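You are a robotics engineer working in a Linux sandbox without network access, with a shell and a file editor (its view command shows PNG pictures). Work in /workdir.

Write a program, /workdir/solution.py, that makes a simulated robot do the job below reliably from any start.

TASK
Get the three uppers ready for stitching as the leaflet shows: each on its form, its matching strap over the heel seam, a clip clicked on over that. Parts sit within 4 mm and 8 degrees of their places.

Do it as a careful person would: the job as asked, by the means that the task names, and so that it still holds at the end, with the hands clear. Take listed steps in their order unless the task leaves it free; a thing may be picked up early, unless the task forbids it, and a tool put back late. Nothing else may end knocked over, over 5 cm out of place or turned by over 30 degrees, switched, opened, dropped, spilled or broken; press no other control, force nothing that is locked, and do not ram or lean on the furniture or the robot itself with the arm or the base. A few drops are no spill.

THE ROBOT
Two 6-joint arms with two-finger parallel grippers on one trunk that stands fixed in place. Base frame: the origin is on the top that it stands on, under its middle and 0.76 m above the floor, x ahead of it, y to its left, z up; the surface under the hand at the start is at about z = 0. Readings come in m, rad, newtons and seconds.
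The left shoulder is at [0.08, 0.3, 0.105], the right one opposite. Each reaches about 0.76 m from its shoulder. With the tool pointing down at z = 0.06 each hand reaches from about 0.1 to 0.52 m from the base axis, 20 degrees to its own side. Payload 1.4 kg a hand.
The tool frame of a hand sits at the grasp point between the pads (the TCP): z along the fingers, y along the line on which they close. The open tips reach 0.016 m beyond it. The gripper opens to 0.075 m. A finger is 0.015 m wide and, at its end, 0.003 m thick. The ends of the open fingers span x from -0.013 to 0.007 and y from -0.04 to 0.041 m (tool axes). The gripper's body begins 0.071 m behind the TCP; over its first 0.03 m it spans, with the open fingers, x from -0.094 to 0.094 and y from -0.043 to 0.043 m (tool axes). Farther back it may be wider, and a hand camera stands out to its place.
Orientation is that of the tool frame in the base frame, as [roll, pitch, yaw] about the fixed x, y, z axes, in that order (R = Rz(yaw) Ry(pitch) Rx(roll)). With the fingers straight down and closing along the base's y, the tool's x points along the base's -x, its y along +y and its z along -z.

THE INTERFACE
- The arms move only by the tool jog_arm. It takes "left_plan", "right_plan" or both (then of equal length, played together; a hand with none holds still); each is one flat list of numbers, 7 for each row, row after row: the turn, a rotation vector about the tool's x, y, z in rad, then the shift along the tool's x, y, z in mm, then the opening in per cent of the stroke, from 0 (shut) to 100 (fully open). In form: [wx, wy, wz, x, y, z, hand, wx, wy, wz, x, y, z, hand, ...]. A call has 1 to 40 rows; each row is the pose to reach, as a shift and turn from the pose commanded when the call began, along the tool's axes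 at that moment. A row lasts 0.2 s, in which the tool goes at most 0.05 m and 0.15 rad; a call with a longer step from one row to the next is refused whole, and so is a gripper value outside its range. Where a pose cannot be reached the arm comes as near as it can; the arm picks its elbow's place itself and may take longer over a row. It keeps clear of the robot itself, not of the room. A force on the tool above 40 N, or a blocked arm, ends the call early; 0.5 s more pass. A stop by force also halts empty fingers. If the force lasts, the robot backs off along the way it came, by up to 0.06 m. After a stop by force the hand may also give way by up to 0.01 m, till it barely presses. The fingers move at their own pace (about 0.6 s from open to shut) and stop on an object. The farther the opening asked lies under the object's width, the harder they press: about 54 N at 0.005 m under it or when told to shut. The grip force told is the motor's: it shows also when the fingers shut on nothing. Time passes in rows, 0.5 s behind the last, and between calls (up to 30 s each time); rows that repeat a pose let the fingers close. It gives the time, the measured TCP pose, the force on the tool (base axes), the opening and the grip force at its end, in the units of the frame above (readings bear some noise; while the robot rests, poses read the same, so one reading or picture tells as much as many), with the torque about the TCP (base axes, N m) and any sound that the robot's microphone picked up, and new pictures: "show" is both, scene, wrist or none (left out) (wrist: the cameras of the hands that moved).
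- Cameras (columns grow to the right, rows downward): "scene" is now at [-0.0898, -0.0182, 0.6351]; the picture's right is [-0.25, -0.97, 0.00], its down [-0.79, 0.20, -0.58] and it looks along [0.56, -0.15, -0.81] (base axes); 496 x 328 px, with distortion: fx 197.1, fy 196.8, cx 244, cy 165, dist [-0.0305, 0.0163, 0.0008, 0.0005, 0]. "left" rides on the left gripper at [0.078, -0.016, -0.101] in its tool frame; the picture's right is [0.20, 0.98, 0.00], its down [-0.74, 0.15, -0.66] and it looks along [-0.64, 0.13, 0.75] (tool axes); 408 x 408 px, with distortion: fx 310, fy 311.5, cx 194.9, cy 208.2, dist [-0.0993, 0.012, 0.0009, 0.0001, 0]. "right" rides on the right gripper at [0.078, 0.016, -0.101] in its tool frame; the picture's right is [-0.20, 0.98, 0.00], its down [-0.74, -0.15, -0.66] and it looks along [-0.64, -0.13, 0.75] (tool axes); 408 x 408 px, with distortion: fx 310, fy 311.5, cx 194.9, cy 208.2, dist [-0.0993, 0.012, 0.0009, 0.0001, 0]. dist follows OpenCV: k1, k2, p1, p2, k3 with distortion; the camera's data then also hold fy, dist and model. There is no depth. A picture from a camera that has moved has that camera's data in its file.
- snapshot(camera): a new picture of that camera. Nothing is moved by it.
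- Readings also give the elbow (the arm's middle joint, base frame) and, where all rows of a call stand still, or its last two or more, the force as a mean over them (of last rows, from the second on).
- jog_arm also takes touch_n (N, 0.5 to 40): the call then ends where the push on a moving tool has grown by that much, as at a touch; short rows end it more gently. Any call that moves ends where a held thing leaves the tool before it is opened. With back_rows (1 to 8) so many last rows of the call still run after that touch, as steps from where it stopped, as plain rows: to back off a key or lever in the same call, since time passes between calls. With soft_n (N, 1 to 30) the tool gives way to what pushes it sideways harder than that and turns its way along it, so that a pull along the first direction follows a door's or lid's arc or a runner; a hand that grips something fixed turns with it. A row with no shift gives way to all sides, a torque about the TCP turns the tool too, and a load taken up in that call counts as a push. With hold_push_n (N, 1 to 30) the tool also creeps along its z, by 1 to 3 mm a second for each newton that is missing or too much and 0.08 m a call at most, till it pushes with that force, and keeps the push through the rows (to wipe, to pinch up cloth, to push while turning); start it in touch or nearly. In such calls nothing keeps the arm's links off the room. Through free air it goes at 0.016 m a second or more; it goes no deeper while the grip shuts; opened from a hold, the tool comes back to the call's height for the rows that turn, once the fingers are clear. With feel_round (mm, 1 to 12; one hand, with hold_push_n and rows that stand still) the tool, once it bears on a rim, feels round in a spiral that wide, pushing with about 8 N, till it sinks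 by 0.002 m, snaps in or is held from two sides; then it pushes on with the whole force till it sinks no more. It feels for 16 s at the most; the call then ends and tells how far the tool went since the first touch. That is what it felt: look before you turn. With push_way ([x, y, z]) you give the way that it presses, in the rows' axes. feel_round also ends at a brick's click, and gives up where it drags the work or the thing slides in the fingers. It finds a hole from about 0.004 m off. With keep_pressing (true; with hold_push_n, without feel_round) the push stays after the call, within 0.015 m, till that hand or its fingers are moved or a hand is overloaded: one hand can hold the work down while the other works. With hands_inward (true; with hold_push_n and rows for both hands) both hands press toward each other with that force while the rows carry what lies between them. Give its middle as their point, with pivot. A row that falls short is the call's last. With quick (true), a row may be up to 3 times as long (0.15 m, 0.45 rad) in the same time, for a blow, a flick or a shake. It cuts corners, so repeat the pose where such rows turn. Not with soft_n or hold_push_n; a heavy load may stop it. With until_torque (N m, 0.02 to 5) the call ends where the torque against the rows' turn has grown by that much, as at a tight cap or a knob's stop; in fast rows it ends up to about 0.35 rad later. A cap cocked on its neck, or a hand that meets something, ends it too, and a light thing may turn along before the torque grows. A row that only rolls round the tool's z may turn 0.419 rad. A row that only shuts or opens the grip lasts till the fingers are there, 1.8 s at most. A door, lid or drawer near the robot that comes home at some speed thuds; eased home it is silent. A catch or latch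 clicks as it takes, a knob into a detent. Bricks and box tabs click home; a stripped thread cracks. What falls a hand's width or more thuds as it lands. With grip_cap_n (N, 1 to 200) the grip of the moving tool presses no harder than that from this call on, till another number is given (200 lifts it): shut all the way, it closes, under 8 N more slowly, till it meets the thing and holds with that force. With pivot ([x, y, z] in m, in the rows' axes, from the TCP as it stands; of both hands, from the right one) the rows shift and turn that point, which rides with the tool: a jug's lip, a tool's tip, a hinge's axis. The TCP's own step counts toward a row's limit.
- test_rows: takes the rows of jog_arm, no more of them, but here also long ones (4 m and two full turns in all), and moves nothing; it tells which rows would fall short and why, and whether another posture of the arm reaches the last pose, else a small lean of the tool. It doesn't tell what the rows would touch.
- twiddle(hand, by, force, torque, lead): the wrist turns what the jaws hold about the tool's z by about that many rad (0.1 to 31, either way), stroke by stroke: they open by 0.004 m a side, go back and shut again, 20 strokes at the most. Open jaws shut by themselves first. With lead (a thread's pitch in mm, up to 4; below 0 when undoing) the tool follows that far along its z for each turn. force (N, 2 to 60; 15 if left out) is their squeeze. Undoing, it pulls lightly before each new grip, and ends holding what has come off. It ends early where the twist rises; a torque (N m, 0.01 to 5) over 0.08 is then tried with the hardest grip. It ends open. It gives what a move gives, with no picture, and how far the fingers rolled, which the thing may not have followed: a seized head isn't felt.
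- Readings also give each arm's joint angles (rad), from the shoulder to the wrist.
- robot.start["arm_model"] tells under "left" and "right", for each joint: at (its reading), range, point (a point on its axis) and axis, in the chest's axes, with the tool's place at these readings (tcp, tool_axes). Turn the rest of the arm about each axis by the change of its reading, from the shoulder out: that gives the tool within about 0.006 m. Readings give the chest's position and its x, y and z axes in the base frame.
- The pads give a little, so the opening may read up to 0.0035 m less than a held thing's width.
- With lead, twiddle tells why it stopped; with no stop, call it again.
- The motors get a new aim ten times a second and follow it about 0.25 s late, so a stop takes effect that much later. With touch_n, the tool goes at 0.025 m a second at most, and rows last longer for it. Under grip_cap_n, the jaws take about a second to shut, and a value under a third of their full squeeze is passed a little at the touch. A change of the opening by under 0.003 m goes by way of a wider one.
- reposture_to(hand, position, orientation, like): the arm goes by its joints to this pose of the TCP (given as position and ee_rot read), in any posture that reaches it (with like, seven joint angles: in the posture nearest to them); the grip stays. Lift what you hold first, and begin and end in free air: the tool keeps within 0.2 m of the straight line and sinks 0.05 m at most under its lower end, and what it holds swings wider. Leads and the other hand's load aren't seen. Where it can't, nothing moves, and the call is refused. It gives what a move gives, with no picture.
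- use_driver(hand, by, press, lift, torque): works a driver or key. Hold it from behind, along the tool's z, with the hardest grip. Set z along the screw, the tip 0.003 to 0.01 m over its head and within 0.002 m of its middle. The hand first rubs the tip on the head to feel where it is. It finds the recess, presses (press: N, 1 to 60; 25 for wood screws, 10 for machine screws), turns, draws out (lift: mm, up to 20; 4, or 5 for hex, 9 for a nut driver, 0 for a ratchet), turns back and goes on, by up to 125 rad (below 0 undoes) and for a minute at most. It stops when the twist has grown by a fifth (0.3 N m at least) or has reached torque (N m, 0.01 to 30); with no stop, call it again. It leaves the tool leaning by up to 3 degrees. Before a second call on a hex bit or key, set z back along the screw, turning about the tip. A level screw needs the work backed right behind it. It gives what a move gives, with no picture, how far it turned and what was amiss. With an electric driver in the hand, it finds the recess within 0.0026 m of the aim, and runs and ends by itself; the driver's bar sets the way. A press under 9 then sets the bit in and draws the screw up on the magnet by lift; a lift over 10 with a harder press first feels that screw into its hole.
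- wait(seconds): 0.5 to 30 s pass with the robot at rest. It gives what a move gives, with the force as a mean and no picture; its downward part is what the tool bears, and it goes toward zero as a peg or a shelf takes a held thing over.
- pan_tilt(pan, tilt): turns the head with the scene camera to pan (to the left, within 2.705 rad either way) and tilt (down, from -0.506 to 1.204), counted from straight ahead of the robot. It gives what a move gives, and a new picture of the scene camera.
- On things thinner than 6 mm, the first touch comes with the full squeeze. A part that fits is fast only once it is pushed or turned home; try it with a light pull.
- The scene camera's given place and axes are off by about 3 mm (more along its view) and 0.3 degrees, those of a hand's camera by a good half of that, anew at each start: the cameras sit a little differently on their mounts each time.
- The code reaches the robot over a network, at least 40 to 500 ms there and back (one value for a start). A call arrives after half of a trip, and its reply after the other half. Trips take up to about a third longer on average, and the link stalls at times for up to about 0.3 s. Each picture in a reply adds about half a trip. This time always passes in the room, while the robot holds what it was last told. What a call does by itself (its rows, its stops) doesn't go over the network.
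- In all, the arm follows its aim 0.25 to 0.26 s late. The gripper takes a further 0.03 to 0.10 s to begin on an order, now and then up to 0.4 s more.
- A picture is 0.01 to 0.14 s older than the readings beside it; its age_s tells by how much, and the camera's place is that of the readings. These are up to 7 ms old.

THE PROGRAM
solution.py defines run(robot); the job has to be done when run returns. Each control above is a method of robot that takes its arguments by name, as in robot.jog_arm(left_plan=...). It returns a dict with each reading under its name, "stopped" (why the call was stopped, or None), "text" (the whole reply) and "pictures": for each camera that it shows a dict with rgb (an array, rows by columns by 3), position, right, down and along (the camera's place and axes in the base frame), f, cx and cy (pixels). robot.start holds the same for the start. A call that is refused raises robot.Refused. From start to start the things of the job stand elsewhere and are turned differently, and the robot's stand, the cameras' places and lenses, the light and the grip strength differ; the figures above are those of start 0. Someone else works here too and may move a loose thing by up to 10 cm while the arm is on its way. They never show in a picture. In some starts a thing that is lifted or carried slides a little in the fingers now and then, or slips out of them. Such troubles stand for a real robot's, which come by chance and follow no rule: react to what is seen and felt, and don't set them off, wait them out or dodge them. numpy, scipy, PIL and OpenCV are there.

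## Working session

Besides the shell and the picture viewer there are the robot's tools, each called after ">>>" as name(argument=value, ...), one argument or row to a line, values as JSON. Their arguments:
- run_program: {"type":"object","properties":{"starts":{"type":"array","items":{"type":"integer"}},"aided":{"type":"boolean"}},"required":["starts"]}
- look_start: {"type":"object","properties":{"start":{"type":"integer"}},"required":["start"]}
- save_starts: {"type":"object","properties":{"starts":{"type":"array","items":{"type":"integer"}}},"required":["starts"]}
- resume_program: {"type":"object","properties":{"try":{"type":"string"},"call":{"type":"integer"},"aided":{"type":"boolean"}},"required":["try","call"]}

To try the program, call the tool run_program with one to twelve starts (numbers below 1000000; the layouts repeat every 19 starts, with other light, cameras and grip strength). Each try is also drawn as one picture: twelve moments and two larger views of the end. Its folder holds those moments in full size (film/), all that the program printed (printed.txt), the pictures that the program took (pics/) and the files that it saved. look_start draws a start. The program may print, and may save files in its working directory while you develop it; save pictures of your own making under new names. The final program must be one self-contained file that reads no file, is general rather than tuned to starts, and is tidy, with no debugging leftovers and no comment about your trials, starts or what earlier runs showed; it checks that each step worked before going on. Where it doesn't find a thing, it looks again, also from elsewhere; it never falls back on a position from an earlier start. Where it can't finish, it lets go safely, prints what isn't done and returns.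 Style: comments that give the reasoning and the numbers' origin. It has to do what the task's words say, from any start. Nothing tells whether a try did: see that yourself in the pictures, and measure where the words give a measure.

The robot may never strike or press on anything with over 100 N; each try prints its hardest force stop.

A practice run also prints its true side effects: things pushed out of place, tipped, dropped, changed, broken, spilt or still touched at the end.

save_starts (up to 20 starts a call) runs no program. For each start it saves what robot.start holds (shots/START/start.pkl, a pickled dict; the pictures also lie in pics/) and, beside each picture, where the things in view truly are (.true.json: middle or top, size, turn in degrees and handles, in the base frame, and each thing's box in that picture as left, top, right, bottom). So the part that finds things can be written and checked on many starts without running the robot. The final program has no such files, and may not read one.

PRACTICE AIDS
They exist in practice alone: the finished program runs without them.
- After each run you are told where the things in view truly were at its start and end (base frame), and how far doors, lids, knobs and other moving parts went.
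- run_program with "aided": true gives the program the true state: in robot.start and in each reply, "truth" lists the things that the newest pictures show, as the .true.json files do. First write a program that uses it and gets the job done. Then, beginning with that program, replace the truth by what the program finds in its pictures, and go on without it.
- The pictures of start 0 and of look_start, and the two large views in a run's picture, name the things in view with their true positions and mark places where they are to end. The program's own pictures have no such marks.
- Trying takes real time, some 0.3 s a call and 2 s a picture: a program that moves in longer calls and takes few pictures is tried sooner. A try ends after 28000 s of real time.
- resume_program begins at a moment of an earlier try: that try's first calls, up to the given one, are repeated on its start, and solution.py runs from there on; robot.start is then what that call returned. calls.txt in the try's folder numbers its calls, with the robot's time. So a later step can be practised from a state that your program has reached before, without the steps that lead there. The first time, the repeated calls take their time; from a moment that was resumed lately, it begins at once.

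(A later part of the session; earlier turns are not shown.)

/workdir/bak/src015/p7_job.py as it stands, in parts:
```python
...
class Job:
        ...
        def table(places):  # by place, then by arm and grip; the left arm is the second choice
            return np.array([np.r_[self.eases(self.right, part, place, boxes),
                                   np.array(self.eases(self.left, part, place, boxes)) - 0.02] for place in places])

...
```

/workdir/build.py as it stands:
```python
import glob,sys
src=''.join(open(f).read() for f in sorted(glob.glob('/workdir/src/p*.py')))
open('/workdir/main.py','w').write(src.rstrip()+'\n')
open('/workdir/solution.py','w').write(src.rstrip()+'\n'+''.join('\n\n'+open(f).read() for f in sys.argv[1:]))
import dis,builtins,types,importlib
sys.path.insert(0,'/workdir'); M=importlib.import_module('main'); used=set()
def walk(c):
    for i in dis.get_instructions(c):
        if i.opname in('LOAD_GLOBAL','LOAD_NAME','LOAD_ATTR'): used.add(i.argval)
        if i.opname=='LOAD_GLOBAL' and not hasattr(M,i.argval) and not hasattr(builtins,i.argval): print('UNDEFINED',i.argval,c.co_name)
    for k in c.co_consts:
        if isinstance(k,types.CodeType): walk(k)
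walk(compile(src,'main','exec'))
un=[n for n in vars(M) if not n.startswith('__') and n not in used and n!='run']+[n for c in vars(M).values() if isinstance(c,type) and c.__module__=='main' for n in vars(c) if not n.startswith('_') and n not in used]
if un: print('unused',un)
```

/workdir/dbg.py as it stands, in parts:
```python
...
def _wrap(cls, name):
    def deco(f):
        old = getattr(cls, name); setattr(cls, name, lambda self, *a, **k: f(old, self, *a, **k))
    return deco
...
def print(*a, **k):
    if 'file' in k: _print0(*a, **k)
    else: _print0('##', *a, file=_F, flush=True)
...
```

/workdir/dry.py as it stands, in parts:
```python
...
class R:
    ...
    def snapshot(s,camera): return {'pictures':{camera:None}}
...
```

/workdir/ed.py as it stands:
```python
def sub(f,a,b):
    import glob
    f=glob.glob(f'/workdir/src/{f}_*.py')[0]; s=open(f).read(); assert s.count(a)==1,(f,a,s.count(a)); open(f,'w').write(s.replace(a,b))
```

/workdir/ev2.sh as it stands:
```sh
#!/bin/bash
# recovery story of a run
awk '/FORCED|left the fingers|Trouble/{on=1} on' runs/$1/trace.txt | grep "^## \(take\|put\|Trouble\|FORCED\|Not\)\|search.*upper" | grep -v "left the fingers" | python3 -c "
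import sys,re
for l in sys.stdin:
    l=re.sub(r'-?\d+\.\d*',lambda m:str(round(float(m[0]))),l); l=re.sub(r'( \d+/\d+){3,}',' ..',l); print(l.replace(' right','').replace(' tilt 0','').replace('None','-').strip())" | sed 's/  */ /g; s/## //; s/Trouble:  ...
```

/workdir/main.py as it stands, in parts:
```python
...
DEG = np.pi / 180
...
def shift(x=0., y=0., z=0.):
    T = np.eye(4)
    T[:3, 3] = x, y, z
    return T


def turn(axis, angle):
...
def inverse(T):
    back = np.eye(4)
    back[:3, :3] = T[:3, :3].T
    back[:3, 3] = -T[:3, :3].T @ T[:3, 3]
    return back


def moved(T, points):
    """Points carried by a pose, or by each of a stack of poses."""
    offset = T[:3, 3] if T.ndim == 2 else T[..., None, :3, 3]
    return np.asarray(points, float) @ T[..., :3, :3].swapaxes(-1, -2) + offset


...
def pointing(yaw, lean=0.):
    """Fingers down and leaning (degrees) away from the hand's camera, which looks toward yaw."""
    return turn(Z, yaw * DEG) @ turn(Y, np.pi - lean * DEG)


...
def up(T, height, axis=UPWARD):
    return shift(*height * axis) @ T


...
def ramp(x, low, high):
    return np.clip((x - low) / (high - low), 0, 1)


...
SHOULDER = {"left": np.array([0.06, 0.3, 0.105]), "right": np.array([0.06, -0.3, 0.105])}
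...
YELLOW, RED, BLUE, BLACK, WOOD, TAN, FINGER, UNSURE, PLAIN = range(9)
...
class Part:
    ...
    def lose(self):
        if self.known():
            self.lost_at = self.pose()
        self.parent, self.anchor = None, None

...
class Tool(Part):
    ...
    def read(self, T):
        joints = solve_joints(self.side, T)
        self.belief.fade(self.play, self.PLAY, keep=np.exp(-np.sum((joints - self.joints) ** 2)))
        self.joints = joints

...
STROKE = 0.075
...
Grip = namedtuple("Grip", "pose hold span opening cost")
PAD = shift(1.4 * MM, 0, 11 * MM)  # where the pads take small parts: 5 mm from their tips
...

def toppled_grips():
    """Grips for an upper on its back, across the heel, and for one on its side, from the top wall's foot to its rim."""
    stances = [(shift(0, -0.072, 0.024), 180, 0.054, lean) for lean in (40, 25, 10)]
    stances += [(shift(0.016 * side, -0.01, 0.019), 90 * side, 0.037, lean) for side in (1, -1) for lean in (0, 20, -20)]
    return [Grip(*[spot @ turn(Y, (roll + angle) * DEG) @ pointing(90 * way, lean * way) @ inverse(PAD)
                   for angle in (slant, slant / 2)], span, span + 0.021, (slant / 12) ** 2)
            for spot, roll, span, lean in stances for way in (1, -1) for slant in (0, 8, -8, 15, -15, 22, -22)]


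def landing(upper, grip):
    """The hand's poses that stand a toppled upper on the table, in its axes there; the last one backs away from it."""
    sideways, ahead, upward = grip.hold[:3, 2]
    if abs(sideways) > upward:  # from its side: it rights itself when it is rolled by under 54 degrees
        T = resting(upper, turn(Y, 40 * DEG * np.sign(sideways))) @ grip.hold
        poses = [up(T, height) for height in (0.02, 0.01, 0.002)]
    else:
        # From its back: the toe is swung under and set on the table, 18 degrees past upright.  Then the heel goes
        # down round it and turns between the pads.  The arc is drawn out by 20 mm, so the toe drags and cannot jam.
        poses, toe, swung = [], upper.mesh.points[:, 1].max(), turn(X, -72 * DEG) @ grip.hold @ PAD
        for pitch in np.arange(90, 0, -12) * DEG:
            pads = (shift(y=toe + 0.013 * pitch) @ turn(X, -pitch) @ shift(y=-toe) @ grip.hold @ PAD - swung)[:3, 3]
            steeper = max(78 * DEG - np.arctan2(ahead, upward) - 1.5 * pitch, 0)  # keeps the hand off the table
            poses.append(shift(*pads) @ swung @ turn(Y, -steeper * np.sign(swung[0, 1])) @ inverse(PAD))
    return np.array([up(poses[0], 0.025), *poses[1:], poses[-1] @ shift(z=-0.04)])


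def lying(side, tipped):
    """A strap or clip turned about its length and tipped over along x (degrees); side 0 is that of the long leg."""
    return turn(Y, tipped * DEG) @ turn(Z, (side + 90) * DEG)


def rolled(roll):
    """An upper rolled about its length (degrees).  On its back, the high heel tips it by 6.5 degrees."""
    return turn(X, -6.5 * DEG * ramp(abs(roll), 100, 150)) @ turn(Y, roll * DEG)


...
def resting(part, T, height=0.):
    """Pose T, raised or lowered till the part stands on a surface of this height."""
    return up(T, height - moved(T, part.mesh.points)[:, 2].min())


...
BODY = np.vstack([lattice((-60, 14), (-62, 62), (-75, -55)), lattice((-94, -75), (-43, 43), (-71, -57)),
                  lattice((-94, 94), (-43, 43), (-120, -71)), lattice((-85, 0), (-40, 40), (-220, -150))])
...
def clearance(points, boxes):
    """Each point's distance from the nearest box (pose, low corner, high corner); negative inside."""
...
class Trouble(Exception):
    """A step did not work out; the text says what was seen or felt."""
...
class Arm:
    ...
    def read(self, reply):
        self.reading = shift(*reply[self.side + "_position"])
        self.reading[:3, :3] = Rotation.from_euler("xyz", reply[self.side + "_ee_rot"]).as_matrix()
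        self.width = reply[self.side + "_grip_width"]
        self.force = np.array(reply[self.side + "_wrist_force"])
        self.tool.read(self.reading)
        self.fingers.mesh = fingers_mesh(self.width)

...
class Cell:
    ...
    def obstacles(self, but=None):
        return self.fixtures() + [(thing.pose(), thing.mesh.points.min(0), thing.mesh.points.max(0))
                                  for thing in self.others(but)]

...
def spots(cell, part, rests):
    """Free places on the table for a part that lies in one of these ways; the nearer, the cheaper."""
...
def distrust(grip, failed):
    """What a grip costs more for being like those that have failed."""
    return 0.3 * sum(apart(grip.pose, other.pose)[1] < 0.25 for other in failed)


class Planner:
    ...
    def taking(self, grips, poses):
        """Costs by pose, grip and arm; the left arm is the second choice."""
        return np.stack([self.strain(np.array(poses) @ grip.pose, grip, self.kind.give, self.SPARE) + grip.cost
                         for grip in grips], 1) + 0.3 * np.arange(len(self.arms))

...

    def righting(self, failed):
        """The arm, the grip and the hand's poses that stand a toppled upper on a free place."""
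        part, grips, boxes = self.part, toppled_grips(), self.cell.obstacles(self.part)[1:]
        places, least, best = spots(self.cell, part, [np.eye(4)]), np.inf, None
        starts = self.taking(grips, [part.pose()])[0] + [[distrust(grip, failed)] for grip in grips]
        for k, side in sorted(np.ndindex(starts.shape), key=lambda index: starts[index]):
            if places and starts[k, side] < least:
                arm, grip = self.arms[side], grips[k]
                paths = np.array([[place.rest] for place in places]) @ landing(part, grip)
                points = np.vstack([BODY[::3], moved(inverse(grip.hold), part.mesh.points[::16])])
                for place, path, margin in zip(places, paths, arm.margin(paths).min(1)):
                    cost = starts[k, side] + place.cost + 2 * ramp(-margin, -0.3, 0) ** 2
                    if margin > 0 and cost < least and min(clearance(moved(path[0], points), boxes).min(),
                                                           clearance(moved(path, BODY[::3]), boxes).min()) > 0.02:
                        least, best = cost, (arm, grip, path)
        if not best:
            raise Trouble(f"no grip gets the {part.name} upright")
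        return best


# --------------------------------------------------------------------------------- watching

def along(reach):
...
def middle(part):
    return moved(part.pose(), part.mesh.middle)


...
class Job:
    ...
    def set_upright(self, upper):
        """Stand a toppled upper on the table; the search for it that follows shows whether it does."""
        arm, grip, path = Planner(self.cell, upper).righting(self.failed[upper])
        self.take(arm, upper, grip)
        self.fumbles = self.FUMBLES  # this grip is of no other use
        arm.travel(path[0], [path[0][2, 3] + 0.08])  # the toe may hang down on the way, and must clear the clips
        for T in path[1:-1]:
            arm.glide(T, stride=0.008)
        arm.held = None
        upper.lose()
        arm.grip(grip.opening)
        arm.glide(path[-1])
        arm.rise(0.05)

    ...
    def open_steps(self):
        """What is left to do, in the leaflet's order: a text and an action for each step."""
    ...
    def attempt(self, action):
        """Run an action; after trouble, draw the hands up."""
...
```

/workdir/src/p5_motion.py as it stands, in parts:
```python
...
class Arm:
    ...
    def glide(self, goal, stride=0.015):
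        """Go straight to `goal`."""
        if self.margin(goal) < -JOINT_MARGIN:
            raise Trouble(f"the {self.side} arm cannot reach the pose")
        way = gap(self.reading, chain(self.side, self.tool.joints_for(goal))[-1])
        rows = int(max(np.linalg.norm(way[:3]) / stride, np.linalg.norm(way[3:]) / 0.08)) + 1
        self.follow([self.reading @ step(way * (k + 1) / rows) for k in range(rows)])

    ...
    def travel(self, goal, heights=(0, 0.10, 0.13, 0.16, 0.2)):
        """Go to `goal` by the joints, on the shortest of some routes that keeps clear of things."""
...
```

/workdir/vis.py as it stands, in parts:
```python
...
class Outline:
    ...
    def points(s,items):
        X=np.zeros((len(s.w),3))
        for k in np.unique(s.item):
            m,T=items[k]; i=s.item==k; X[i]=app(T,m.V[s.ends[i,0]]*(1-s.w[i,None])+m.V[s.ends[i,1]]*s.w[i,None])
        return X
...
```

```bash
cd /workdir; cat > e1.py <<'E'
from ed import sub
s=open('src/p4b_kinds.py').read(); a=s.index('def toppled_grips'); b=s.index('def lying')
open('src/p4b_kinds.py','w').write(s[:a]+'''def toppled_grips():
    """Grips for a toppled upper, each with the roll (degrees) at which it sets the upper down.

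    On its side it is taken across the top wall, from foot to rim, and rights itself from under 54 degrees.  On its
    back it is taken by the heel.  The wrist can flip it only with the camera on the toe's side; else it turns it round."""
    for way, slant in itertools.product((1, -1), (0, 8, -8, 15, -15, 22, -22)):
        stances = [(shift(0, -0.072, 0.024), 180, 0.054, lean, 180 * (way > 0)) for lean in (40, 25, 10, 0)]
        stances += [(shift(0.016 * side, -0.01, 0.019), 90 * side, 0.037, lean, -40 * side)
                    for side in (1, -1) for lean in (0, 20, -20)]
        for spot, side, span, lean, roll in stances:
            pose, hold = [spot @ turn(Y, (side + angle) * DEG) @ pointing(90 * way, lean * way) @ inverse(PAD)
                          for angle in (slant, slant / 2)]
            yield Grip(pose, hold, span, span + 0.021, (slant / 12) ** 2 + abs(roll) / 60), roll


def flipping(upper, grip):
    """The hand's poses that flip an upper off its back, in the axes in which it comes to stand.

    The toe is swung under, 18 degrees past the plumb line, and set on the table.  Then the heel goes down round
    it and turns between the pads.  That arc is drawn out by 20 mm, so that the toe drags and cannot jam."""
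    toe, swung = upper.mesh.points[:, 1].max(), turn(X, -72 * DEG) @ grip.hold @ PAD
    for pitch in np.arange(90, 0, -12) * DEG:
        pads = shift(y=toe + 0.013 * pitch) @ turn(X, -pitch) @ shift(y=-toe) @ grip.hold @ PAD
        steeper = max(np.arccos(-swung[2, 2]) - 30 * DEG - 1.5 * pitch, 0)  # keeps the hand 45 mm off the table
        yield shift(*(pads - swung)[:3, 3]) @ swung @ turn(Y, -steeper * np.sign(swung[0, 1])) @ inverse(PAD)


def landing(upper, grip, roll):
    """The hand's poses that set a toppled upper down, from one that is clear of the table to one that backs away."""
    poses = [resting(upper, rolled(roll)) @ grip.hold] * 2 if roll else list(flipping(upper, grip))
    return np.array([up(poses[0], 0.025), *poses[1:], poses[-1] @ shift(z=-0.04)])


'''+s[b:])
s=open('src/p7_plan.py').read(); a=s.index('    def righting')
open('src/p7_plan.py','w').write(s[:a]+'''    def righting(self, failed):
        """The arm, the grip and the hand's poses that get a toppled upper upright, or ready for it, on a free place."""
        part, boxes, least, best = self.part, self.cell.obstacles(self.part)[1:], np.inf, None
        places = spots(self.cell, part, [np.eye(4)])
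        for grip, roll in toppled_grips() if places else []:
            paths = np.array([[place.rest] for place in places]) @ landing(part, grip, roll)
            load = np.vstack([BODY[::3], moved(inverse(grip.hold), part.mesh.points[::16])])
            for arm, start in zip(self.arms, self.taking([grip], [part.pose()])[0, 0] + distrust(grip, failed)):
                margins = arm.margin(paths).min(1)
                if roll == 180:  # the hand must then be able to come back the other way round
                    margins = np.minimum(margins, arm.margin(paths[:, 0] @ turn(Z, np.pi)))
                for place, path, margin in zip(places, paths, margins):
                    cost = start + place.cost + 2 * ramp(-margin, -0.3, 0) ** 2
                    if margin > 0 and cost < least and min(clearance(moved(path[0], load), boxes).min(),
                                                           clearance(moved(path, BODY[::3]), boxes).min()) > 0.02:
                        least, best = cost, (arm, grip, path)
        if not best:
            raise Trouble(f"no grip gets the {part.name} upright")
        return best


''')
sub('p9', "[path[0][2, 3] + 0.08])  # the toe may hang down on the way, and must clear the clips", "path[0][2, 3] + np.array([0.08, 0.13]))  # the toe may hang down on the way")
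E
python3 e1.py; python3 build.py; awk 'length>120' main.py
export OMP_NUM_THREADS=1 OPENBLAS_NUM_THREADS=1; (python3 t12.py 1 16 > v/d1.txt 2>&1 & python3 t12.py 3 16 > v/d2.txt 2>&1; wait); cat v/d1.txt v/d2.txt | sed 's/  */ /g; s/\. / /g; s/\.\]/]/g'
```

```text
unused ['poses', 'shifts']
    back it is taken by the heel.  The wrist can flip it only with the camera on the toe's side; else it turns it round."""
8 blu 180 [283 89 44] [-5 -9] 0.4s left [-0 4 9] [506 78 222] [10 -0 -1] [277 78 54] [ 6 -0 -8] m0.45 low50 clr 54 c3 box13 [334 203 133] []
5 bla -100 [ 336 -124 69] [10 0] no grip gets the black upper upright
15 blu 180 [ 331 -175 88] [-7 7] 0.4s right [-0 2 10] [485 147 219] [9 5 1] [287 33 54] [ 5 3 -8] m0.32 low48 clr 38 c11 box12 [ 397 -225 145] []
8 blu 160 [ 320 -286 105] [-10 -2] 0.4s right [-0 -0 10] [488 273 217] [5 8 3] [374 75 54] [ 3 5 -8] m0.15 low43 clr 47 c11 box12 [ 400 -268 167] []
9 blu 180 [208 85 44] [-10 -2] 0.4s left [-0 4 9] [446 129 222] [10 -0 -1] [217 129 54] [ 6 -0 -8] m0.29 low50 clr 29 c11 box0 [446 129 222] []
10 red 180 [ 333 -515 42] [ 7 -7] 0.6s right [-0 2 10] [ 286 -568 62] [ 1 0 -10] [ 286 -568 37] [ 1 0 -10] m0.34 low91 clr 13 c11 box10 [ 286 -466 102] []
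8 red 100 [ 408 -413 82] [ -3 -10] 0.4s right [10 0 -0] [ 398 -639 80] [ 4 -7 -6] [ 398 -639 55] [ 4 -7 -6] m0.78 low43 clr 25 c11 box12 [ 390 -488 179] []
10 blu 180 [297 -8 44] [-10 -1] 0.4s right [-0 -0 10] [488 324 217] [5 8 3] [374 126 54] [ 3 5 -8] m0.21 low43 clr 14 c11 box0 [487 322 208] []
2 bla 100 [ 294 -118 38] [-9 4] 0.2s right [10 -0 -0] [236 -45 81] [ 4 7 -6] [236 -45 56] [ 4 7 -6] m0.28 low44 clr 27 c11 box0 [236 -45 81] []
9 bla 180 [364 -26 51] [-10 -1] no grip gets the black upper upright
8 red 180 [ 362 -480 53] [-10 -2] 0.4s right [-0 -0 10] [485 267 211] [5 8 3] [374 75 53] [ 3 5 -8] m0.12 low37 clr 13 c11 box12 [ 443 -468 121] []
8 bla -70 [ 335 -171 59] [ -1 -10] 0.2s right [-9 -3 -0] [407 89 84] [ 8 -1 -6] [407 89 59] [ 8 -1 -6] m0.60 low41 clr 27 c11 box0 [407 89 84] []
2 blu -70 [ 347 -196 68] [ 9 -5] 0.4s right [-10 0 -0] [338 -35 85] [ 4 7 -6] [338 -35 60] [ 4 7 -6] m0.60 low47 clr 27 c11 box0 [338 -35 85] []
8 red 180 [ 404 -538 42] [10 1] 0.5s right [-0 4 9] [ 44 -664 62] [ 3 -2 -9] [ 44 -664 37] [ 3 -2 -9] m0.47 low74 clr 25 c11 box0 [ 44 -664 62] []
4 red 180 [ 418 -459 51] [-9 5] 0.5s right [-3 -0 10] [486 317 211] [4 9 3] [374 126 53] [ 3 6 -8] m0.23 low36 clr 12 c11 box12 [ 486 -503 107] []
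15 bla 180 [ 341 -189 70] [-4 -9] 0.2s right [-0 2 10] [482 145 216] [9 5 1] [287 33 53] [ 5 3 -8] m0.31 low46 clr 29 c11 box0 [482 145 216] []
1 blu -150 [ 294 -259 107] [-6 -8] 0.4s right [-1 2 10] [545 45 219] [8 6 1] [347 -69 54] [ 5 3 -8] m0.31 low48 clr 22 c11 box8 [512 -18 332] []
16 blu 100 [ 286 -137 65] [-10 -2] 0.4s right [10 -0 -0] [296 56 82] [ 4 7 -6] [296 56 57] [ 4 7 -6] m0.62 low45 clr 27 c11 box0 [296 56 82] []
18 bla 135 [ 296 -157 71] [ 2 10] 0.2s right [4 2 9] [408 180 216] [ 2 10 1] [409 -45 53] [ 1 6 -8] m0.30 low44 clr 40 c3 box12 [ 255 -244 145] []
17 bla 180 [ 286 -127 70] [10 1] 0.2s right [-0 6 8] [454 69 221] [ 9 -0 -4] [227 69 53] [ 6 -0 -8] m0.37 low49 clr 8 c13 box1 [ 237 -100 324] []
8 blu 180 [264 -15 56] [4 9] 0.4s left [-0 2 10] [566 138 219] [10 -0 1] [337 138 54] [ 6 -0 -8] m0.24 low48 clr 37 c11 box1 [231 -6 313] []
17 bla 180 [ 313 -138 70] [-10 2] no grip gets the black upper upright
13 blu -100 [333 -36 70] [-4 -9] 0.4s right [-9 -3 -0] [279 66 84] [ 1 8 -6] [279 66 59] [ 1 8 -6] m0.37 low42 clr 27 c11 box0 [279 66 84] []
18 red 135 [ 462 -593 64] [ -1 -10] 0.5s right [9 0 4] [ 101 -742 79] [-0 -9 -5] [ 101 -742 54] [-0 -9 -5] m0.49 low26 clr 20 c11 box12 [ 437 -584 142] []
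7 blu 180 [261 48 44] [-10 -2] 0.4s right [-0 -0 10] [488 324 217] [5 8 3] [374 126 54] [ 3 5 -8] m0.21 low43 clr 14 c11 box0 [487 322 208] []
9 blu -100 [ 246 -128 71] [10 -0] 0.4s right [-9 3 -0] [218 61 84] [ 3 7 -6] [218 61 59] [ 3 7 -6] m0.48 low42 clr 27 c11 box0 [218 61 84] []
3 bla 100 [ 323 -153 65] [8 6] no grip gets the black upper upright
11 bla 160 [237 -89 72] [-3 9] no grip gets the black upper upright
15 blu 160 [ 352 -331 71] [8 6] 0.4s right [-0 4 9] [485 147 222] [ 9 5 -1] [287 33 54] [ 5 3 -8] m0.65 low50 clr 29 c12 box0 [485 147 222] []
9 bla 135 [ 287 -110 71] [10 -3] 0.2s right [3 4 8] [ 243 -726 219] [ 8 -6 -1] [ 47 -614 53] [ 5 -4 -8] m0.34 low46 clr 22 c12 box1 [215 -74 122] []
18 bla 180 [ 291 -220 70] [ 9 -4] 0.3s right [-0 4 9] [542 44 219] [ 9 5 -1] [347 -68 53] [ 5 3 -8] m0.47 low48 clr 48 c12 box8 [437 29 363] []
```

```bash
cd /workdir; cat > e1.py <<'E'
from ed import sub
sub('p4b', '''rights itself from under 54 degrees.  On its
    back it is taken by the heel.  The wrist can flip it only with the camera on the toe's side; else it turns it round."""''',
'''rights itself from under 54 degrees.
    On its back it is taken by the heel and flipped.  The wrist can do that only with the camera on the toe's
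    side; from the other, it turns the upper round for it."""''')
E
python3 e1.py
cat > topple.py <<'E'
# ---- development only: topples uppers, and stops when they are on their forms
_RNG = np.random.default_rng(int(_tm.time() * 1e3) % 2**31)
_WHICH = [[BLUE, RED][_RNG.integers(2)]]
@_wrap(Job, 'put')
def _(old, self, arm, place):
    part = arm.held
    if _FRESH[0] and part.paint in _WHICH and arm.side == 'right':
        _WHICH.clear(); x, y, _z = part.pose()[:3, 3] - SHOULDER['right']; b = np.arctan2(y, x)
        T = shift(*SHOULDER['right'][:2]) @ turn(Z, b) @ shift(np.clip(np.hypot(x, y), .42, .5), 0, 0.115) @ pointing(0, 97) @ turn(Z, _RNG.choice([-90, 90]) * DEG)
        print('FORCED drop', part.name); arm.travel(T); arm.held = None; part.lose(); arm.grip(STROKE); arm.glide(T @ shift(z=-0.06) if arm.margin(T @ shift(z=-0.06)) > 0 else T, .04)
        arm.glide(shift(*(T @ shift(z=-0.06))[:3, 3]) @ turn(Z, b) @ pointing(0, 40) @ inverse(pointing(0, 97)) @ inverse(turn(Z, b)) @ shift(*-T[:3, 3]) @ T)
        raise Trouble('toppled')
    old(self, arm, place)
@_wrap(Job, 'set_upright')
def _(old, self, part):
    print('take upright', part.name, middle(part) * 1e3, Rotation.from_matrix(part.pose()[:3, :3]).as_euler('ZXY', degrees=True)); _SHOW[0] = True
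    try: old(self, part)
    finally: _SHOW[0] = False
_SHOW, _FRESH = [False], [True]
@_wrap(Arm, 'glide')
def _(old, self, goal, stride=0.015):
    if _SHOW[0] and stride == 0.008: self.cell.robot.snapshot(camera='scene')
    old(self, goal, stride)
_TRIED = Counter()
def _work(self):
    _FRESH[0] = self.cell.reply['time'] < 1; t0 = _tm.process_time()
    for text, action in iter(lambda: next(self.open_steps(), None), None):
        _TRIED[text] += 1
        if 'strap' in text: print('All uppers on'); return
        if _TRIED[text] > 12 or len(_LOG) > 350 or _tm.process_time() - t0 > 330: print('Not done GIVEN UP', text); return
        self.attempt(action)
Job.work = _work
Job.finish = lambda self: [self.attempt(arm.park) for arm in self.cell.arms.values()]
E
python3 build.py dbg.py topple.py; sed -n 110,118p runs/033_start84/calls.txt
```

```text
unused ['poses', 'shifts']
110 191.3 s jog_arm
111 193.7 s jog_arm
112 193.8 s snapshot
113 198.9 s jog_arm
114 201.7 s jog_arm
115 203.3 s pan_tilt
116 207.6 s jog_arm
117 207.7 s snapshot
118 229.4 s jog_arm
```

>>> run_program(
  starts=[0,9,10,13],
)

```text
start 0: the program ran to its end; ended at 429 s after 240 calls; force stops 0; side effects: none; picture: runs/034_start0/film.png
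truly, at the start (base frame, m): red moulded upper middle [0.389, -0.581, 0.027], turned -158.0 degrees; red folded strap middle [0.25, -0.627, 0.043], turned -94.0 degrees; black moulded upper middle [0.319, 0.006, 0.028], turned -88.0 degrees; black folded strap middle [0.257, -0.534, 0.043], turned -94.0 degrees; blue moulded upper middle [0.364, 0.168, 0.029], turned -85.0 degrees; blue folded strap middle [0.253, -0.581, 0.043], turned -94.0 degrees; binding clip middle [0.207, -0.53, 0.04], turned -94.0 degrees; binding clip middle [0.204, -0.577, 0.04], turned -94.0 degrees; binding clip middle [0.2, -0.624, 0.04], turned -94.0 degrees; gel heel pad middle [0.375, 0.47, 0.018], turned -90.0 degrees; leaflet middle [0.598, -0.216, 0.135], turned -88.0 degrees; white bow middle [0.45, 0.475, 0.005], turned -82.0 degrees; parts rest middle [0.3, 0.512, 0.008], turned -90.0 degrees; right insole middle [0.295, 0.55, 0.017], turned -90.0 degrees; strap holder middle [0.228, -0.579, 0.032], turned -94.0 degrees; right cup sole middle [0.3, 0.647, 0.007], turned -88.0 degrees
truly, at the end (base frame, m): red moulded upper middle [0.34, -0.116, 0.039], turned -90.0 degrees; red folded strap middle [0.25, -0.627, 0.043], turned -94.0 degrees; black moulded upper middle [0.343, -0.23, 0.04], turned -90.0 degrees; black folded strap middle [0.257, -0.534, 0.043], turned -94.0 degrees; blue moulded upper middle [0.349, -0.344, 0.041], turned -90.0 degrees; blue folded strap middle [0.253, -0.58, 0.043], turned -94.0 degrees; binding clip middle [0.207, -0.53, 0.04], turned -94.0 degrees; binding clip middle [0.204, -0.577, 0.04], turned -94.0 degrees; binding clip middle [0.2, -0.624, 0.04], turned -94.0 degrees; forefoot cushion middle [0.313, 0.47, 0.017], turned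 -90.0 degrees; strap holder middle [0.228, -0.579, 0.032], turned -94.0 degrees; steel shank middle [0.24, 0.47, 0.017], turned -90.0 degrees; right insole middle [0.295, 0.55, 0.017], turned -90.0 degrees; gel heel pad middle [0.375, 0.47, 0.018], turned -90.0 degrees; parts rest middle [0.3, 0.512, 0.008], turned -90.0 degrees; white bow middle [0.45, 0.475, 0.005], turned -82.0 degrees
black upper has slid in the fingers. | blue upper has left the fingers. | blue upper has left the fingers. | right arm cannot reach the pose. | All uppers on

start 9: the program ran to its end; ended at 242 s after 161 calls; force stops 0; side effects: none; picture: runs/034_start9/film.png
truly, at the start (base frame, m): red moulded upper middle [0.484, -0.551, 0.027], turned -179.0 degrees; red folded strap middle [0.271, -0.555, 0.043], turned -68.0 degrees; black moulded upper middle [0.336, 0.01, 0.028], turned -86.0 degrees; blue moulded upper middle [0.288, 0.151, 0.029], turned -101.0 degrees; blue folded strap middle [0.254, -0.512, 0.043], turned -68.0 degrees; binding clip middle [0.19, -0.487, 0.04], turned -68.0 degrees; binding clip middle [0.207, -0.53, 0.04], turned -68.0 degrees; binding clip middle [0.225, -0.574, 0.04], turned -68.0 degrees; gel heel pad middle [0.375, 0.47, 0.018], turned -90.0 degrees; white bow middle [0.45, 0.475, 0.005], turned -82.0 degrees; leaflet middle [0.598, -0.194, 0.135], turned -88.0 degrees; parts rest middle [0.3, 0.512, 0.008], turned -90.0 degrees; strap holder middle [0.23, -0.521, 0.032], turned -68.0 degrees
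truly, at the end (base frame, m): red moulded upper middle [0.341, -0.115, 0.039], turned -89.0 degrees; red folded strap middle [0.271, -0.555, 0.043], turned -68.0 degrees; black moulded upper middle [0.343, -0.23, 0.04], turned -90.0 degrees; black folded strap middle [0.236, -0.468, 0.043], turned -68.0 degrees; blue moulded upper middle [0.347, -0.344, 0.041], turned -90.0 degrees; blue folded strap middle [0.254, -0.512, 0.043], turned -68.0 degrees; binding clip middle [0.207, -0.53, 0.04], turned -68.0 degrees; binding clip middle [0.225, -0.574, 0.04], turned -68.0 degrees; forefoot cushion middle [0.313, 0.47, 0.017], turned -90.0 degrees; strap holder middle [0.23, -0.521, 0.032], turned -68.0 degrees; gel heel pad middle [0.375, 0.47, 0.018], turned -90.0 degrees; steel shank middle [0.24, 0.47, 0.017], turned -90.0 degrees; parts rest middle [0.3, 0.512, 0.008], turned -90.0 degrees; right insole middle [0.295, 0.55, 0.017], turned -90.0 degrees; white bow middle [0.45, 0.475, 0.005], turned -82.0 degrees; right cup sole middle [0.3, 0.647, 0.007], turned -88.0 degrees
right arm cannot reach the pose. | All uppers on

start 10: the program ran to its end; ended at 454 s after 193 calls; force stops 0; side effects: none; picture: runs/034_start10/film.png
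truly, at the start (base frame, m): red moulded upper middle [0.337, -0.593, 0.027], turned 159.0 degrees; red folded strap middle [0.164, -0.556, 0.043], turned -111.0 degrees; black moulded upper middle [0.348, 0.025, 0.028], turned -90.0 degrees; black folded strap middle [0.198, -0.468, 0.043], turned -111.0 degrees; blue moulded upper middle [0.329, 0.214, 0.029], turned -62.0 degrees; blue folded strap middle [0.181, -0.512, 0.043], turned -111.0 degrees; binding clip middle [0.152, -0.45, 0.04], turned -111.0 degrees; binding clip middle [0.135, -0.494, 0.04], turned -111.0 degrees; binding clip middle [0.117, -0.538, 0.04], turned -111.0 degrees; leaflet middle [0.592, -0.256, 0.135], turned -89.0 degrees; gel heel pad middle [0.375, 0.47, 0.018], turned -90.0 degrees; forefoot cushion middle [0.313, 0.47, 0.017], turned -90.0 degrees; white bow middle [0.45, 0.475, 0.005], turned -82.0 degrees; parts rest middle [0.3, 0.512, 0.008], turned -90.0 degrees; right insole middle [0.295, 0.55, 0.017], turned -90.0 degrees; strap holder middle [0.158, -0.503, 0.032], turned -111.0 degrees
truly, at the end (base frame, m): red moulded upper middle [0.342, -0.114, 0.039], turned -90.0 degrees; red folded strap middle [0.164, -0.556, 0.043], turned -111.0 degrees; black moulded upper middle [0.344, -0.23, 0.04], turned -90.0 degrees; blue moulded upper middle [0.347, -0.345, 0.041], turned -90.0 degrees; blue folded strap middle [0.181, -0.512, 0.043], turned -111.0 degrees; binding clip middle [0.135, -0.494, 0.04], turned -111.0 degrees; binding clip middle [0.117, -0.538, 0.04], turned -111.0 degrees; parts rest middle [0.3, 0.512, 0.008], turned -90.0 degrees; strap holder middle [0.158, -0.503, 0.032], turned -111.0 degrees; white bow middle [0.45, 0.475, 0.005], turned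 -82.0 degrees; leaflet middle [0.593, -0.256, 0.135], turned -89.0 degrees
fingers met something 40 mm before the blue upper. | right arm cannot reach the pose. | All uppers on

start 13: the program ran to its end; ended at 243 s after 160 calls; force stops 0; side effects: none; picture: runs/034_start13/film.png
truly, at the start (base frame, m): red moulded upper middle [0.445, -0.597, 0.027], turned 166.0 degrees; red folded strap middle [0.154, -0.58, 0.043], turned -98.0 degrees; black moulded upper middle [0.361, 0.02, 0.028], turned -90.0 degrees; black folded strap middle [0.166, -0.487, 0.043], turned -98.0 degrees; blue moulded upper middle [0.296, 0.147, 0.029], turned -101.0 degrees; blue folded strap middle [0.16, -0.534, 0.043], turned -98.0 degrees; binding clip middle [0.116, -0.481, 0.04], turned -98.0 degrees; binding clip middle [0.11, -0.527, 0.04], turned -98.0 degrees; binding clip middle [0.104, -0.574, 0.04], turned -98.0 degrees; leaflet middle [0.595, -0.235, 0.135], turned -89.0 degrees; gel heel pad middle [0.375, 0.47, 0.018], turned -90.0 degrees; white bow middle [0.45, 0.475, 0.005], turned -82.0 degrees; parts rest middle [0.3, 0.512, 0.008], turned -90.0 degrees; strap holder middle [0.135, -0.53, 0.032], turned -98.0 degrees
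truly, at the end (base frame, m): red moulded upper middle [0.34, -0.115, 0.039], turned -90.0 degrees; red folded strap middle [0.154, -0.58, 0.043], turned -98.0 degrees; black moulded upper middle [0.343, -0.23, 0.04], turned -90.0 degrees; blue moulded upper middle [0.347, -0.345, 0.041], turned -90.0 degrees; blue folded strap middle [0.16, -0.534, 0.043], turned -98.0 degrees; binding clip middle [0.11, -0.527, 0.04], turned -98.0 degrees; binding clip middle [0.104, -0.574, 0.04], turned -98.0 degrees; forefoot cushion middle [0.313, 0.47, 0.017], turned -90.0 degrees; steel shank middle [0.24, 0.47, 0.017], turned -90.0 degrees; gel heel pad middle [0.375, 0.47, 0.018], turned -90.0 degrees; parts rest middle [0.3, 0.512, 0.008], turned -90.0 degrees; right insole middle [0.295, 0.55, 0.017], turned -90.0 degrees; strap holder middle [0.135, -0.53, 0.032], turned -98.0 degrees; white bow middle [0.45, 0.475, 0.005], turned -82.0 degrees; right cup sole middle [0.3, 0.647, 0.007], turned -88.0 degrees; low heel middle [0.458, 0.647, 0.007], turned -86.0 degrees
right arm cannot reach the pose. | All uppers on
```

```bash
cd /workdir; for n in 0 9 10 13; do echo == $n; ./ev2.sh 034_start$n 120 | head -32; done
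```

```text
== 0
! black upper has slid in the fingers.
take black upper h-8 from - [322 10 0 0 0 -88]
put black upper on board [347 -227 12 0 0 -90]
take blue upper h22s-7 from - [372 172 0 0 0 -86]
put blue upper on board [350 -342 12 0 0 -90]
search31 c110 blue upper True 1s 16/20 16/20 - [334 0 0 0 0 -87] sig 0
take blue upper h8 from - [334 0 0 0 0 -87]
put blue upper on board [350 -342 12 0 0 -90]
search36 c127 blue upper False 1s 17/21
search37 c129 blue upper False 2s 21/21
search38 c133 blue upper False 1s 18/20 16/19
search39 c136 blue upper False 2s ..
search42 c140 blue upper False 20s ..
search44 c142 blue upper True 19s .. - [336 13 0 0 0 -86] sig 0
search46 c144 blue upper True 21s .. - [338 12 0 0 0 -86] sig 0
take blue upper h8 from - [338 12 0 0 0 -86]
put blue upper on board [350 -342 12 0 0 -90]
take red upper h8 from - [401 -583 0 0 0 -156]
FORCED drop red upper
! arm cannot reach the pose.
search58 c201 red upper True 1s .. - [423 -632 0 0 0 -73] sig 0
take red upper h8 from - [423 -632 0 0 0 -73]
put red upper on board [345 -112 12 0 0 -90]
== 9
FORCED drop red upper
! arm cannot reach the pose.
search32 c123 red upper True 2s .. - [535 -542 0 0 0 -24] sig 0
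take red upper h-8s8 from - [535 -542 0 0 0 -24]
put red upper on board [336 -111 12 0 0 -89]
== 10
! fingers met something 40 mm before the blue upper.
take blue upper h22s-7 from - [328 212 0 0 0 -62]
FORCED drop blue upper
! arm cannot reach the pose.
search27 c95 blue upper False 1s ..
search28 c97 blue upper False 0s
search29 c100 blue upper False 2s ..
search30 c103 blue upper False 1s
search37 c113 blue upper False 21s ..
search42 c121 blue upper True 21s .. - [405 -299 38 -2 13 -132] sig 6
search44 c123 blue upper True 21s .. - [404 -299 39 -2 13 -132] sig 6
take blue upper h8 from - [404 -299 39 -2 13 -132]
put blue upper on board [341 -350 12 0 0 -90]
take red upper h8 from - [334 -591 0 0 0 159]
put red upper on board [337 -119 12 0 0 -90]
== 13
FORCED drop red upper
! arm cannot reach the pose.
search32 c119 red upper True 3s .. - [480 -651 0 0 0 140] sig 0
take red upper h8s-15 from - [480 -651 0 0 0 140]
put red upper on board [343 -117 12 0 0 -90]
```

```bash
cd /workdir && ls && ls runs | tail -20 && cat topple.py && cat dbg.py && wc -l src/*.py
```

```text
ba.py
bak
build.py
cache
collect.py
dbg.py
dev.py
drop.py
dropu.py
dry.py
dryall.sh
e1.py
ed.py
errmodel.py
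ev.sh
ev2.sh
ex1.py
ex2.py
ex3.py
ex4.py
fall.py
fing_fit.pkl
fing_fit2.pkl
fit_fing.py
fit_fing2.py
fit_holder.py
fit_shape.py
fit_up.py
gr.py
gr2.py
hk.py
holder_fit.pkl
hs.py
kin.py
lay.py
lib0.py
lib1.py
main.py
mc.py
mont.py
mv.py
mv2.py
mv3.py
mvshow.py
nog.py
off.py
pickmap.py
pics
prepall.py
reach.py
replay.py
runs
shapes0.py
shapes1.py
shots
show.py
solution.py
src
start0
t.py
t1.py
t10.py
t11.py
t12.py
t13.py
t2.py
t3.py
t4.py
t5.py
t6.py
t7.py
t8.py
t9.py
topple.py
up_fit.pkl
v
vis.py
wall.py
031_start92
031_start93
031_start94
032_start79
032_start80
032_start81
032_start82
032_start83
032_start84
032_start85
032_start86
032_start87
032_start95
033_start81
033_start84
033_start86
034_start0
034_start10
034_start13
034_start9
# ---- development only: topples uppers, and stops when they are on their forms
_RNG = np.random.default_rng(int(_tm.time() * 1e3) % 2**31)
_WHICH = [[BLUE, RED][_RNG.integers(2)]]
@_wrap(Job, 'put')
def _(old, self, arm, place):
    part = arm.held
    if _FRESH[0] and part.paint in _WHICH and arm.side == 'right':
        _WHICH.clear(); x, y, _z = part.pose()[:3, 3] - SHOULDER['right']; b = np.arctan2(y, x)
        T = shift(*SHOULDER['right'][:2]) @ turn(Z, b) @ shift(np.clip(np.hypot(x, y), .42, .5), 0, 0.115) @ pointing(0, 97) @ turn(Z, _RNG.choice([-90, 90]) * DEG)
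        print('FORCED drop', part.name); arm.travel(T); arm.held = None; part.lose(); arm.grip(STROKE); arm.glide(T @ shift(z=-0.06) if arm.margin(T @ shift(z=-0.06)) > 0 else T, .04)
        arm.glide(shift(*(T @ shift(z=-0.06))[:3, 3]) @ turn(Z, b) @ pointing(0, 40) @ inverse(pointing(0, 97)) @ inverse(turn(Z, b)) @ shift(*-T[:3, 3]) @ T)
        raise Trouble('toppled')
    old(self, arm, place)
@_wrap(Job, 'set_upright')
def _(old, self, part):
    print('take upright', part.name, middle(part) * 1e3, Rotation.from_matrix(part.pose()[:3, :3]).as_euler('ZXY', degrees=True)); _SHOW[0] = True
    try: old(self, part)
    finally: _SHOW[0] = False
_SHOW, _FRESH = [False], [True]
@_wrap(Arm, 'glide')
def _(old, self, goal, stride=0.015):
    if _SHOW[0] and stride == 0.008: self.cell.robot.snapshot(camera='scene')
    old(self, goal, stride)
_TRIED = Counter()
def _work(self):
    _FRESH[0] = self.cell.reply['time'] < 1; t0 = _tm.process_time()
    for text, action in iter(lambda: next(self.open_steps(), None), None):
        _TRIED[text] += 1
        if 'strap' in text: print('All uppers on'); return
        if _TRIED[text] > 12 or len(_LOG) > 350 or _tm.process_time() - t0 > 330: print('Not done GIVEN UP', text); return
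        self.attempt(action)
Job.work = _work
Job.finish = lambda self: [self.attempt(arm.park) for arm in self.cell.arms.values()]
# ---- development only
import pickle as _pk, time as _tm, traceback as _tb
np.set_printoptions(precision=1, suppress=True, linewidth=200)
_LOG, _N, _U = [], [0], np.array([1e3, 1e3, 1e3, 57.3, 57.3, 57.3])
_F = open('trace.txt', 'w')
def _t(*a): print(*a, file=_F, flush=True)
_PARTS, _STATES = [], {}
def gname(part, g):
    z, x, y = g.hold[:3, 2], g.hold[:3, 0], g.hold[:3, 1]
    if part.kind is UPPER_KIND:
        z, x = g.pose[:3, 2], g.pose[:3, 0]
        return ("P" if g.span<.01 else "H" if g.pose[1,3]<-.05 else "")+f'{"h" if x[1]<0 else "t"}{np.arcsin(-np.sign(x[1])*z[1])/DEG:.0f}'+(f's{np.arcsin(z[0])/DEG:.0f}' if abs(z[0])>.01 else '')
    if abs(y[2]) > .9: return f'E{np.arctan2(-z[0], z[1])/DEG:.0f}' + (f'r{gap(g.hold, g.pose)[5]/DEG:.0f}' if apart(g.hold, g.pose)[1] > .1 else '')
    yaw = np.arctan2(-y[0], y[1]); z = turn(Z, -yaw)[:3, :3] @ z; d = gap(g.hold, g.pose)[3:]/DEG
    return f'{"AWBV"[round(yaw/DEG/90)%4]}{np.arctan2(z[0], -z[2])/DEG:.0f}' + (f'r{d[2]:.0f}s{d[0]:.0f}' if g.opening-g.span < .01399 or abs(d).max() > 1 else '') + ('low' if moved(g.hold, [1.4*MM, 0, .011])[2] < (-.01 if part.kind is STRAP_KIND else 0) else '')
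def _wrap(cls, name):
    def deco(f):
        old = getattr(cls, name); setattr(cls, name, lambda self, *a, **k: f(old, self, *a, **k))
    return deco
@_wrap(Part, '__init__')
def _(old, self, *a, **k): old(self, *a, **k); _PARTS.append(self)
def _ix(p): return None if p is None else _PARTS.index(p)
def _state(self, camera, subjects):
    _N[0] += 1
    _STATES[_N[0]] = dict(x=self.belief.x.copy(), P=self.belief.P.astype(np.float32), parts=[(_ix(p.parent), p.anchor, p.sigma) for p in _PARTS], call=len(_LOG),
        arms={s: (a.tool.joints, a.width, _ix(a.held)) for s, a in self.arms.items()}, camera=_ix(camera), subjects=[_ix(p) for p in subjects])
_IN = [None]
@_wrap(Cell, 'fit')
def _(old, self, view, camera, subjects, start=None):
    f = old(self, view, camera, subjects, start)
    if _IN[0] is not None: _IN[0].append(f'{f.matched[subjects[0]]}/{f.shown[subjects[0]]}'); return f
    _state(self, camera, subjects)
    _t(f'  fit{_N[0]} c{len(_LOG)}', ' '.join(f'{p.name}:{f.matched[p]}/{f.shown[p]}' for p in subjects), 'cam', gap(camera.pose(), camera.pose(f.x))*_U)
    return f
@_wrap(Cell, 'search')
def _(old, self, view, camera, part, guesses):
    _state(self, camera, [part]); _IN[0] = []; t = _tm.process_time()
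    try: ok = old(self, view, camera, part, guesses)
    finally: fits, _IN[0] = _IN[0], None
    _t(f'  search{_N[0]} c{len(_LOG)} {part.name} {ok} {_tm.process_time()-t:.0f}s', *fits, *([part.parent and part.parent.name, gap(np.eye(4), part.pose())*_U, 'sig', part.sigma[2]*1e3] if ok else []))
    return ok
def _pack(r):
    r = dict(r)
    if r.get('pictures'): r['pictures'] = {n: dict(p, rgb=cv2.imencode('.png', p['rgb'])[1]) for n, p in r['pictures'].items()}
    return r
@_wrap(Cell, 'call')
def _(old, self, control, **k):
    r = old(self, control, **k); _LOG.append((control, k, _pack(r)))
    odd = [l for l in r['text'].split('\n') if not l.startswith(('left_', 'right_', 'chest', 'head', 'time', 'right joints', 'left joints'))]
    if control == 'jog_arm':
        s = 'right' if 'right_plan' in k else 'left'; a = self.arms[s]
        _t(f'c{len(_LOG)} t{r["time"]:.0f} {s[0]} n{len(k[s+"_plan"])//7}', a.tool.pose()[:3, 3]*1e3, 'F', a.force, f'w{a.width*1e3:.1f}', *odd)
    elif odd and control != 'snapshot': _t(control, *odd)
    return r
@_wrap(Cell, '__init__')
def _(old, self, robot): old(self, robot); globals()['_CELL'] = self
@_wrap(Job, 'take')
def _(old, self, arm, part, g):
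    print('take', part.name, arm.side, gname(part, g), 'from', part.parent and part.parent.name, gap(np.eye(4), part.pose())*_U)
    old(self, arm, part, g)
@_wrap(Job, 'put')
def _(old, self, arm, place):
    print('put', arm.held.name, 'on', place.base and place.base.name, gap(np.eye(4), place.pose())*_U, 'tilt', round(np.arcsin(place.release[0, 2])/DEG)); old(self, arm, place)
@_wrap(Job, 'let_go')
def _(old, self, arm, place):
    print('let go', arm.held.name, 'off', gap(place.pose() @ place.release, arm.held.pose())*_U); old(self, arm, place)
@_wrap(Watch, 'check_hold')
def _(old, self, arm, base=None):
    old(self, arm, base); print('hold', arm.held.name, gap(inverse(arm.grasp.hold), arm.held.local())*_U)
@_wrap(Watch, 'inspect')
def _(old, self, upper):
    old(self, upper)
    print('inspect', upper.name, gap(SEAT[upper.paint], upper.local())*_U if upper.parent else 'astray', *[x for r in self.cell.riders(upper) for x in (r.name, gap(HOOK[upper.paint], r.local())*_U)])
_print0 = print
def print(*a, **k):
    if 'file' in k: _print0(*a, **k)
    else: _print0('##', *a, file=_F, flush=True)
_run0 = run
def run(robot):
    t = _tm.process_time()
    try: _run0(robot)
    except Exception: _print0(_tb.format_exc().strip().split('\n')[-1]); print('\n'.join(l for l in _tb.format_exc().split('\n') if '^^' not in l and '~~' not in l)[-900:])
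    _print0(*[l.strip()[3:].replace('Trouble: the ', '')[:70] for l in open('trace.txt') if l.startswith(('## Trouble', '## Not', '## All'))][-6:], sep=' | ')
    for p in _CELL.things:
        if p.known(): _t('END', p.name, p.pose()[:3, 3]*1e3, round(heading(p.pose())/DEG, 1), p.parent and p.parent.name)
    _t('arm', _CELL.belief.x[_CELL.arms['right'].tool.slots][12:]/DEG)
    print('calls', len(_LOG), 'cpu', round(_tm.process_time()-t), 'time', _CELL.reply['time'])
    _pk.dump((_pack(robot.start), _LOG), open('log.pkl', 'wb')); _pk.dump(_STATES, open('states.pkl', 'wb'))
   148 src/p1_geom.py
   161 src/p2_shapes.py
   256 src/p3_vision.py
   198 src/p4_belief.py
   246 src/p4b_kinds.py
   197 src/p5_motion.py
   213 src/p6_cell.py
   180 src/p7_plan.py
   238 src/p8_watch.py
   312 src/p9_job.py
  2149 total
```

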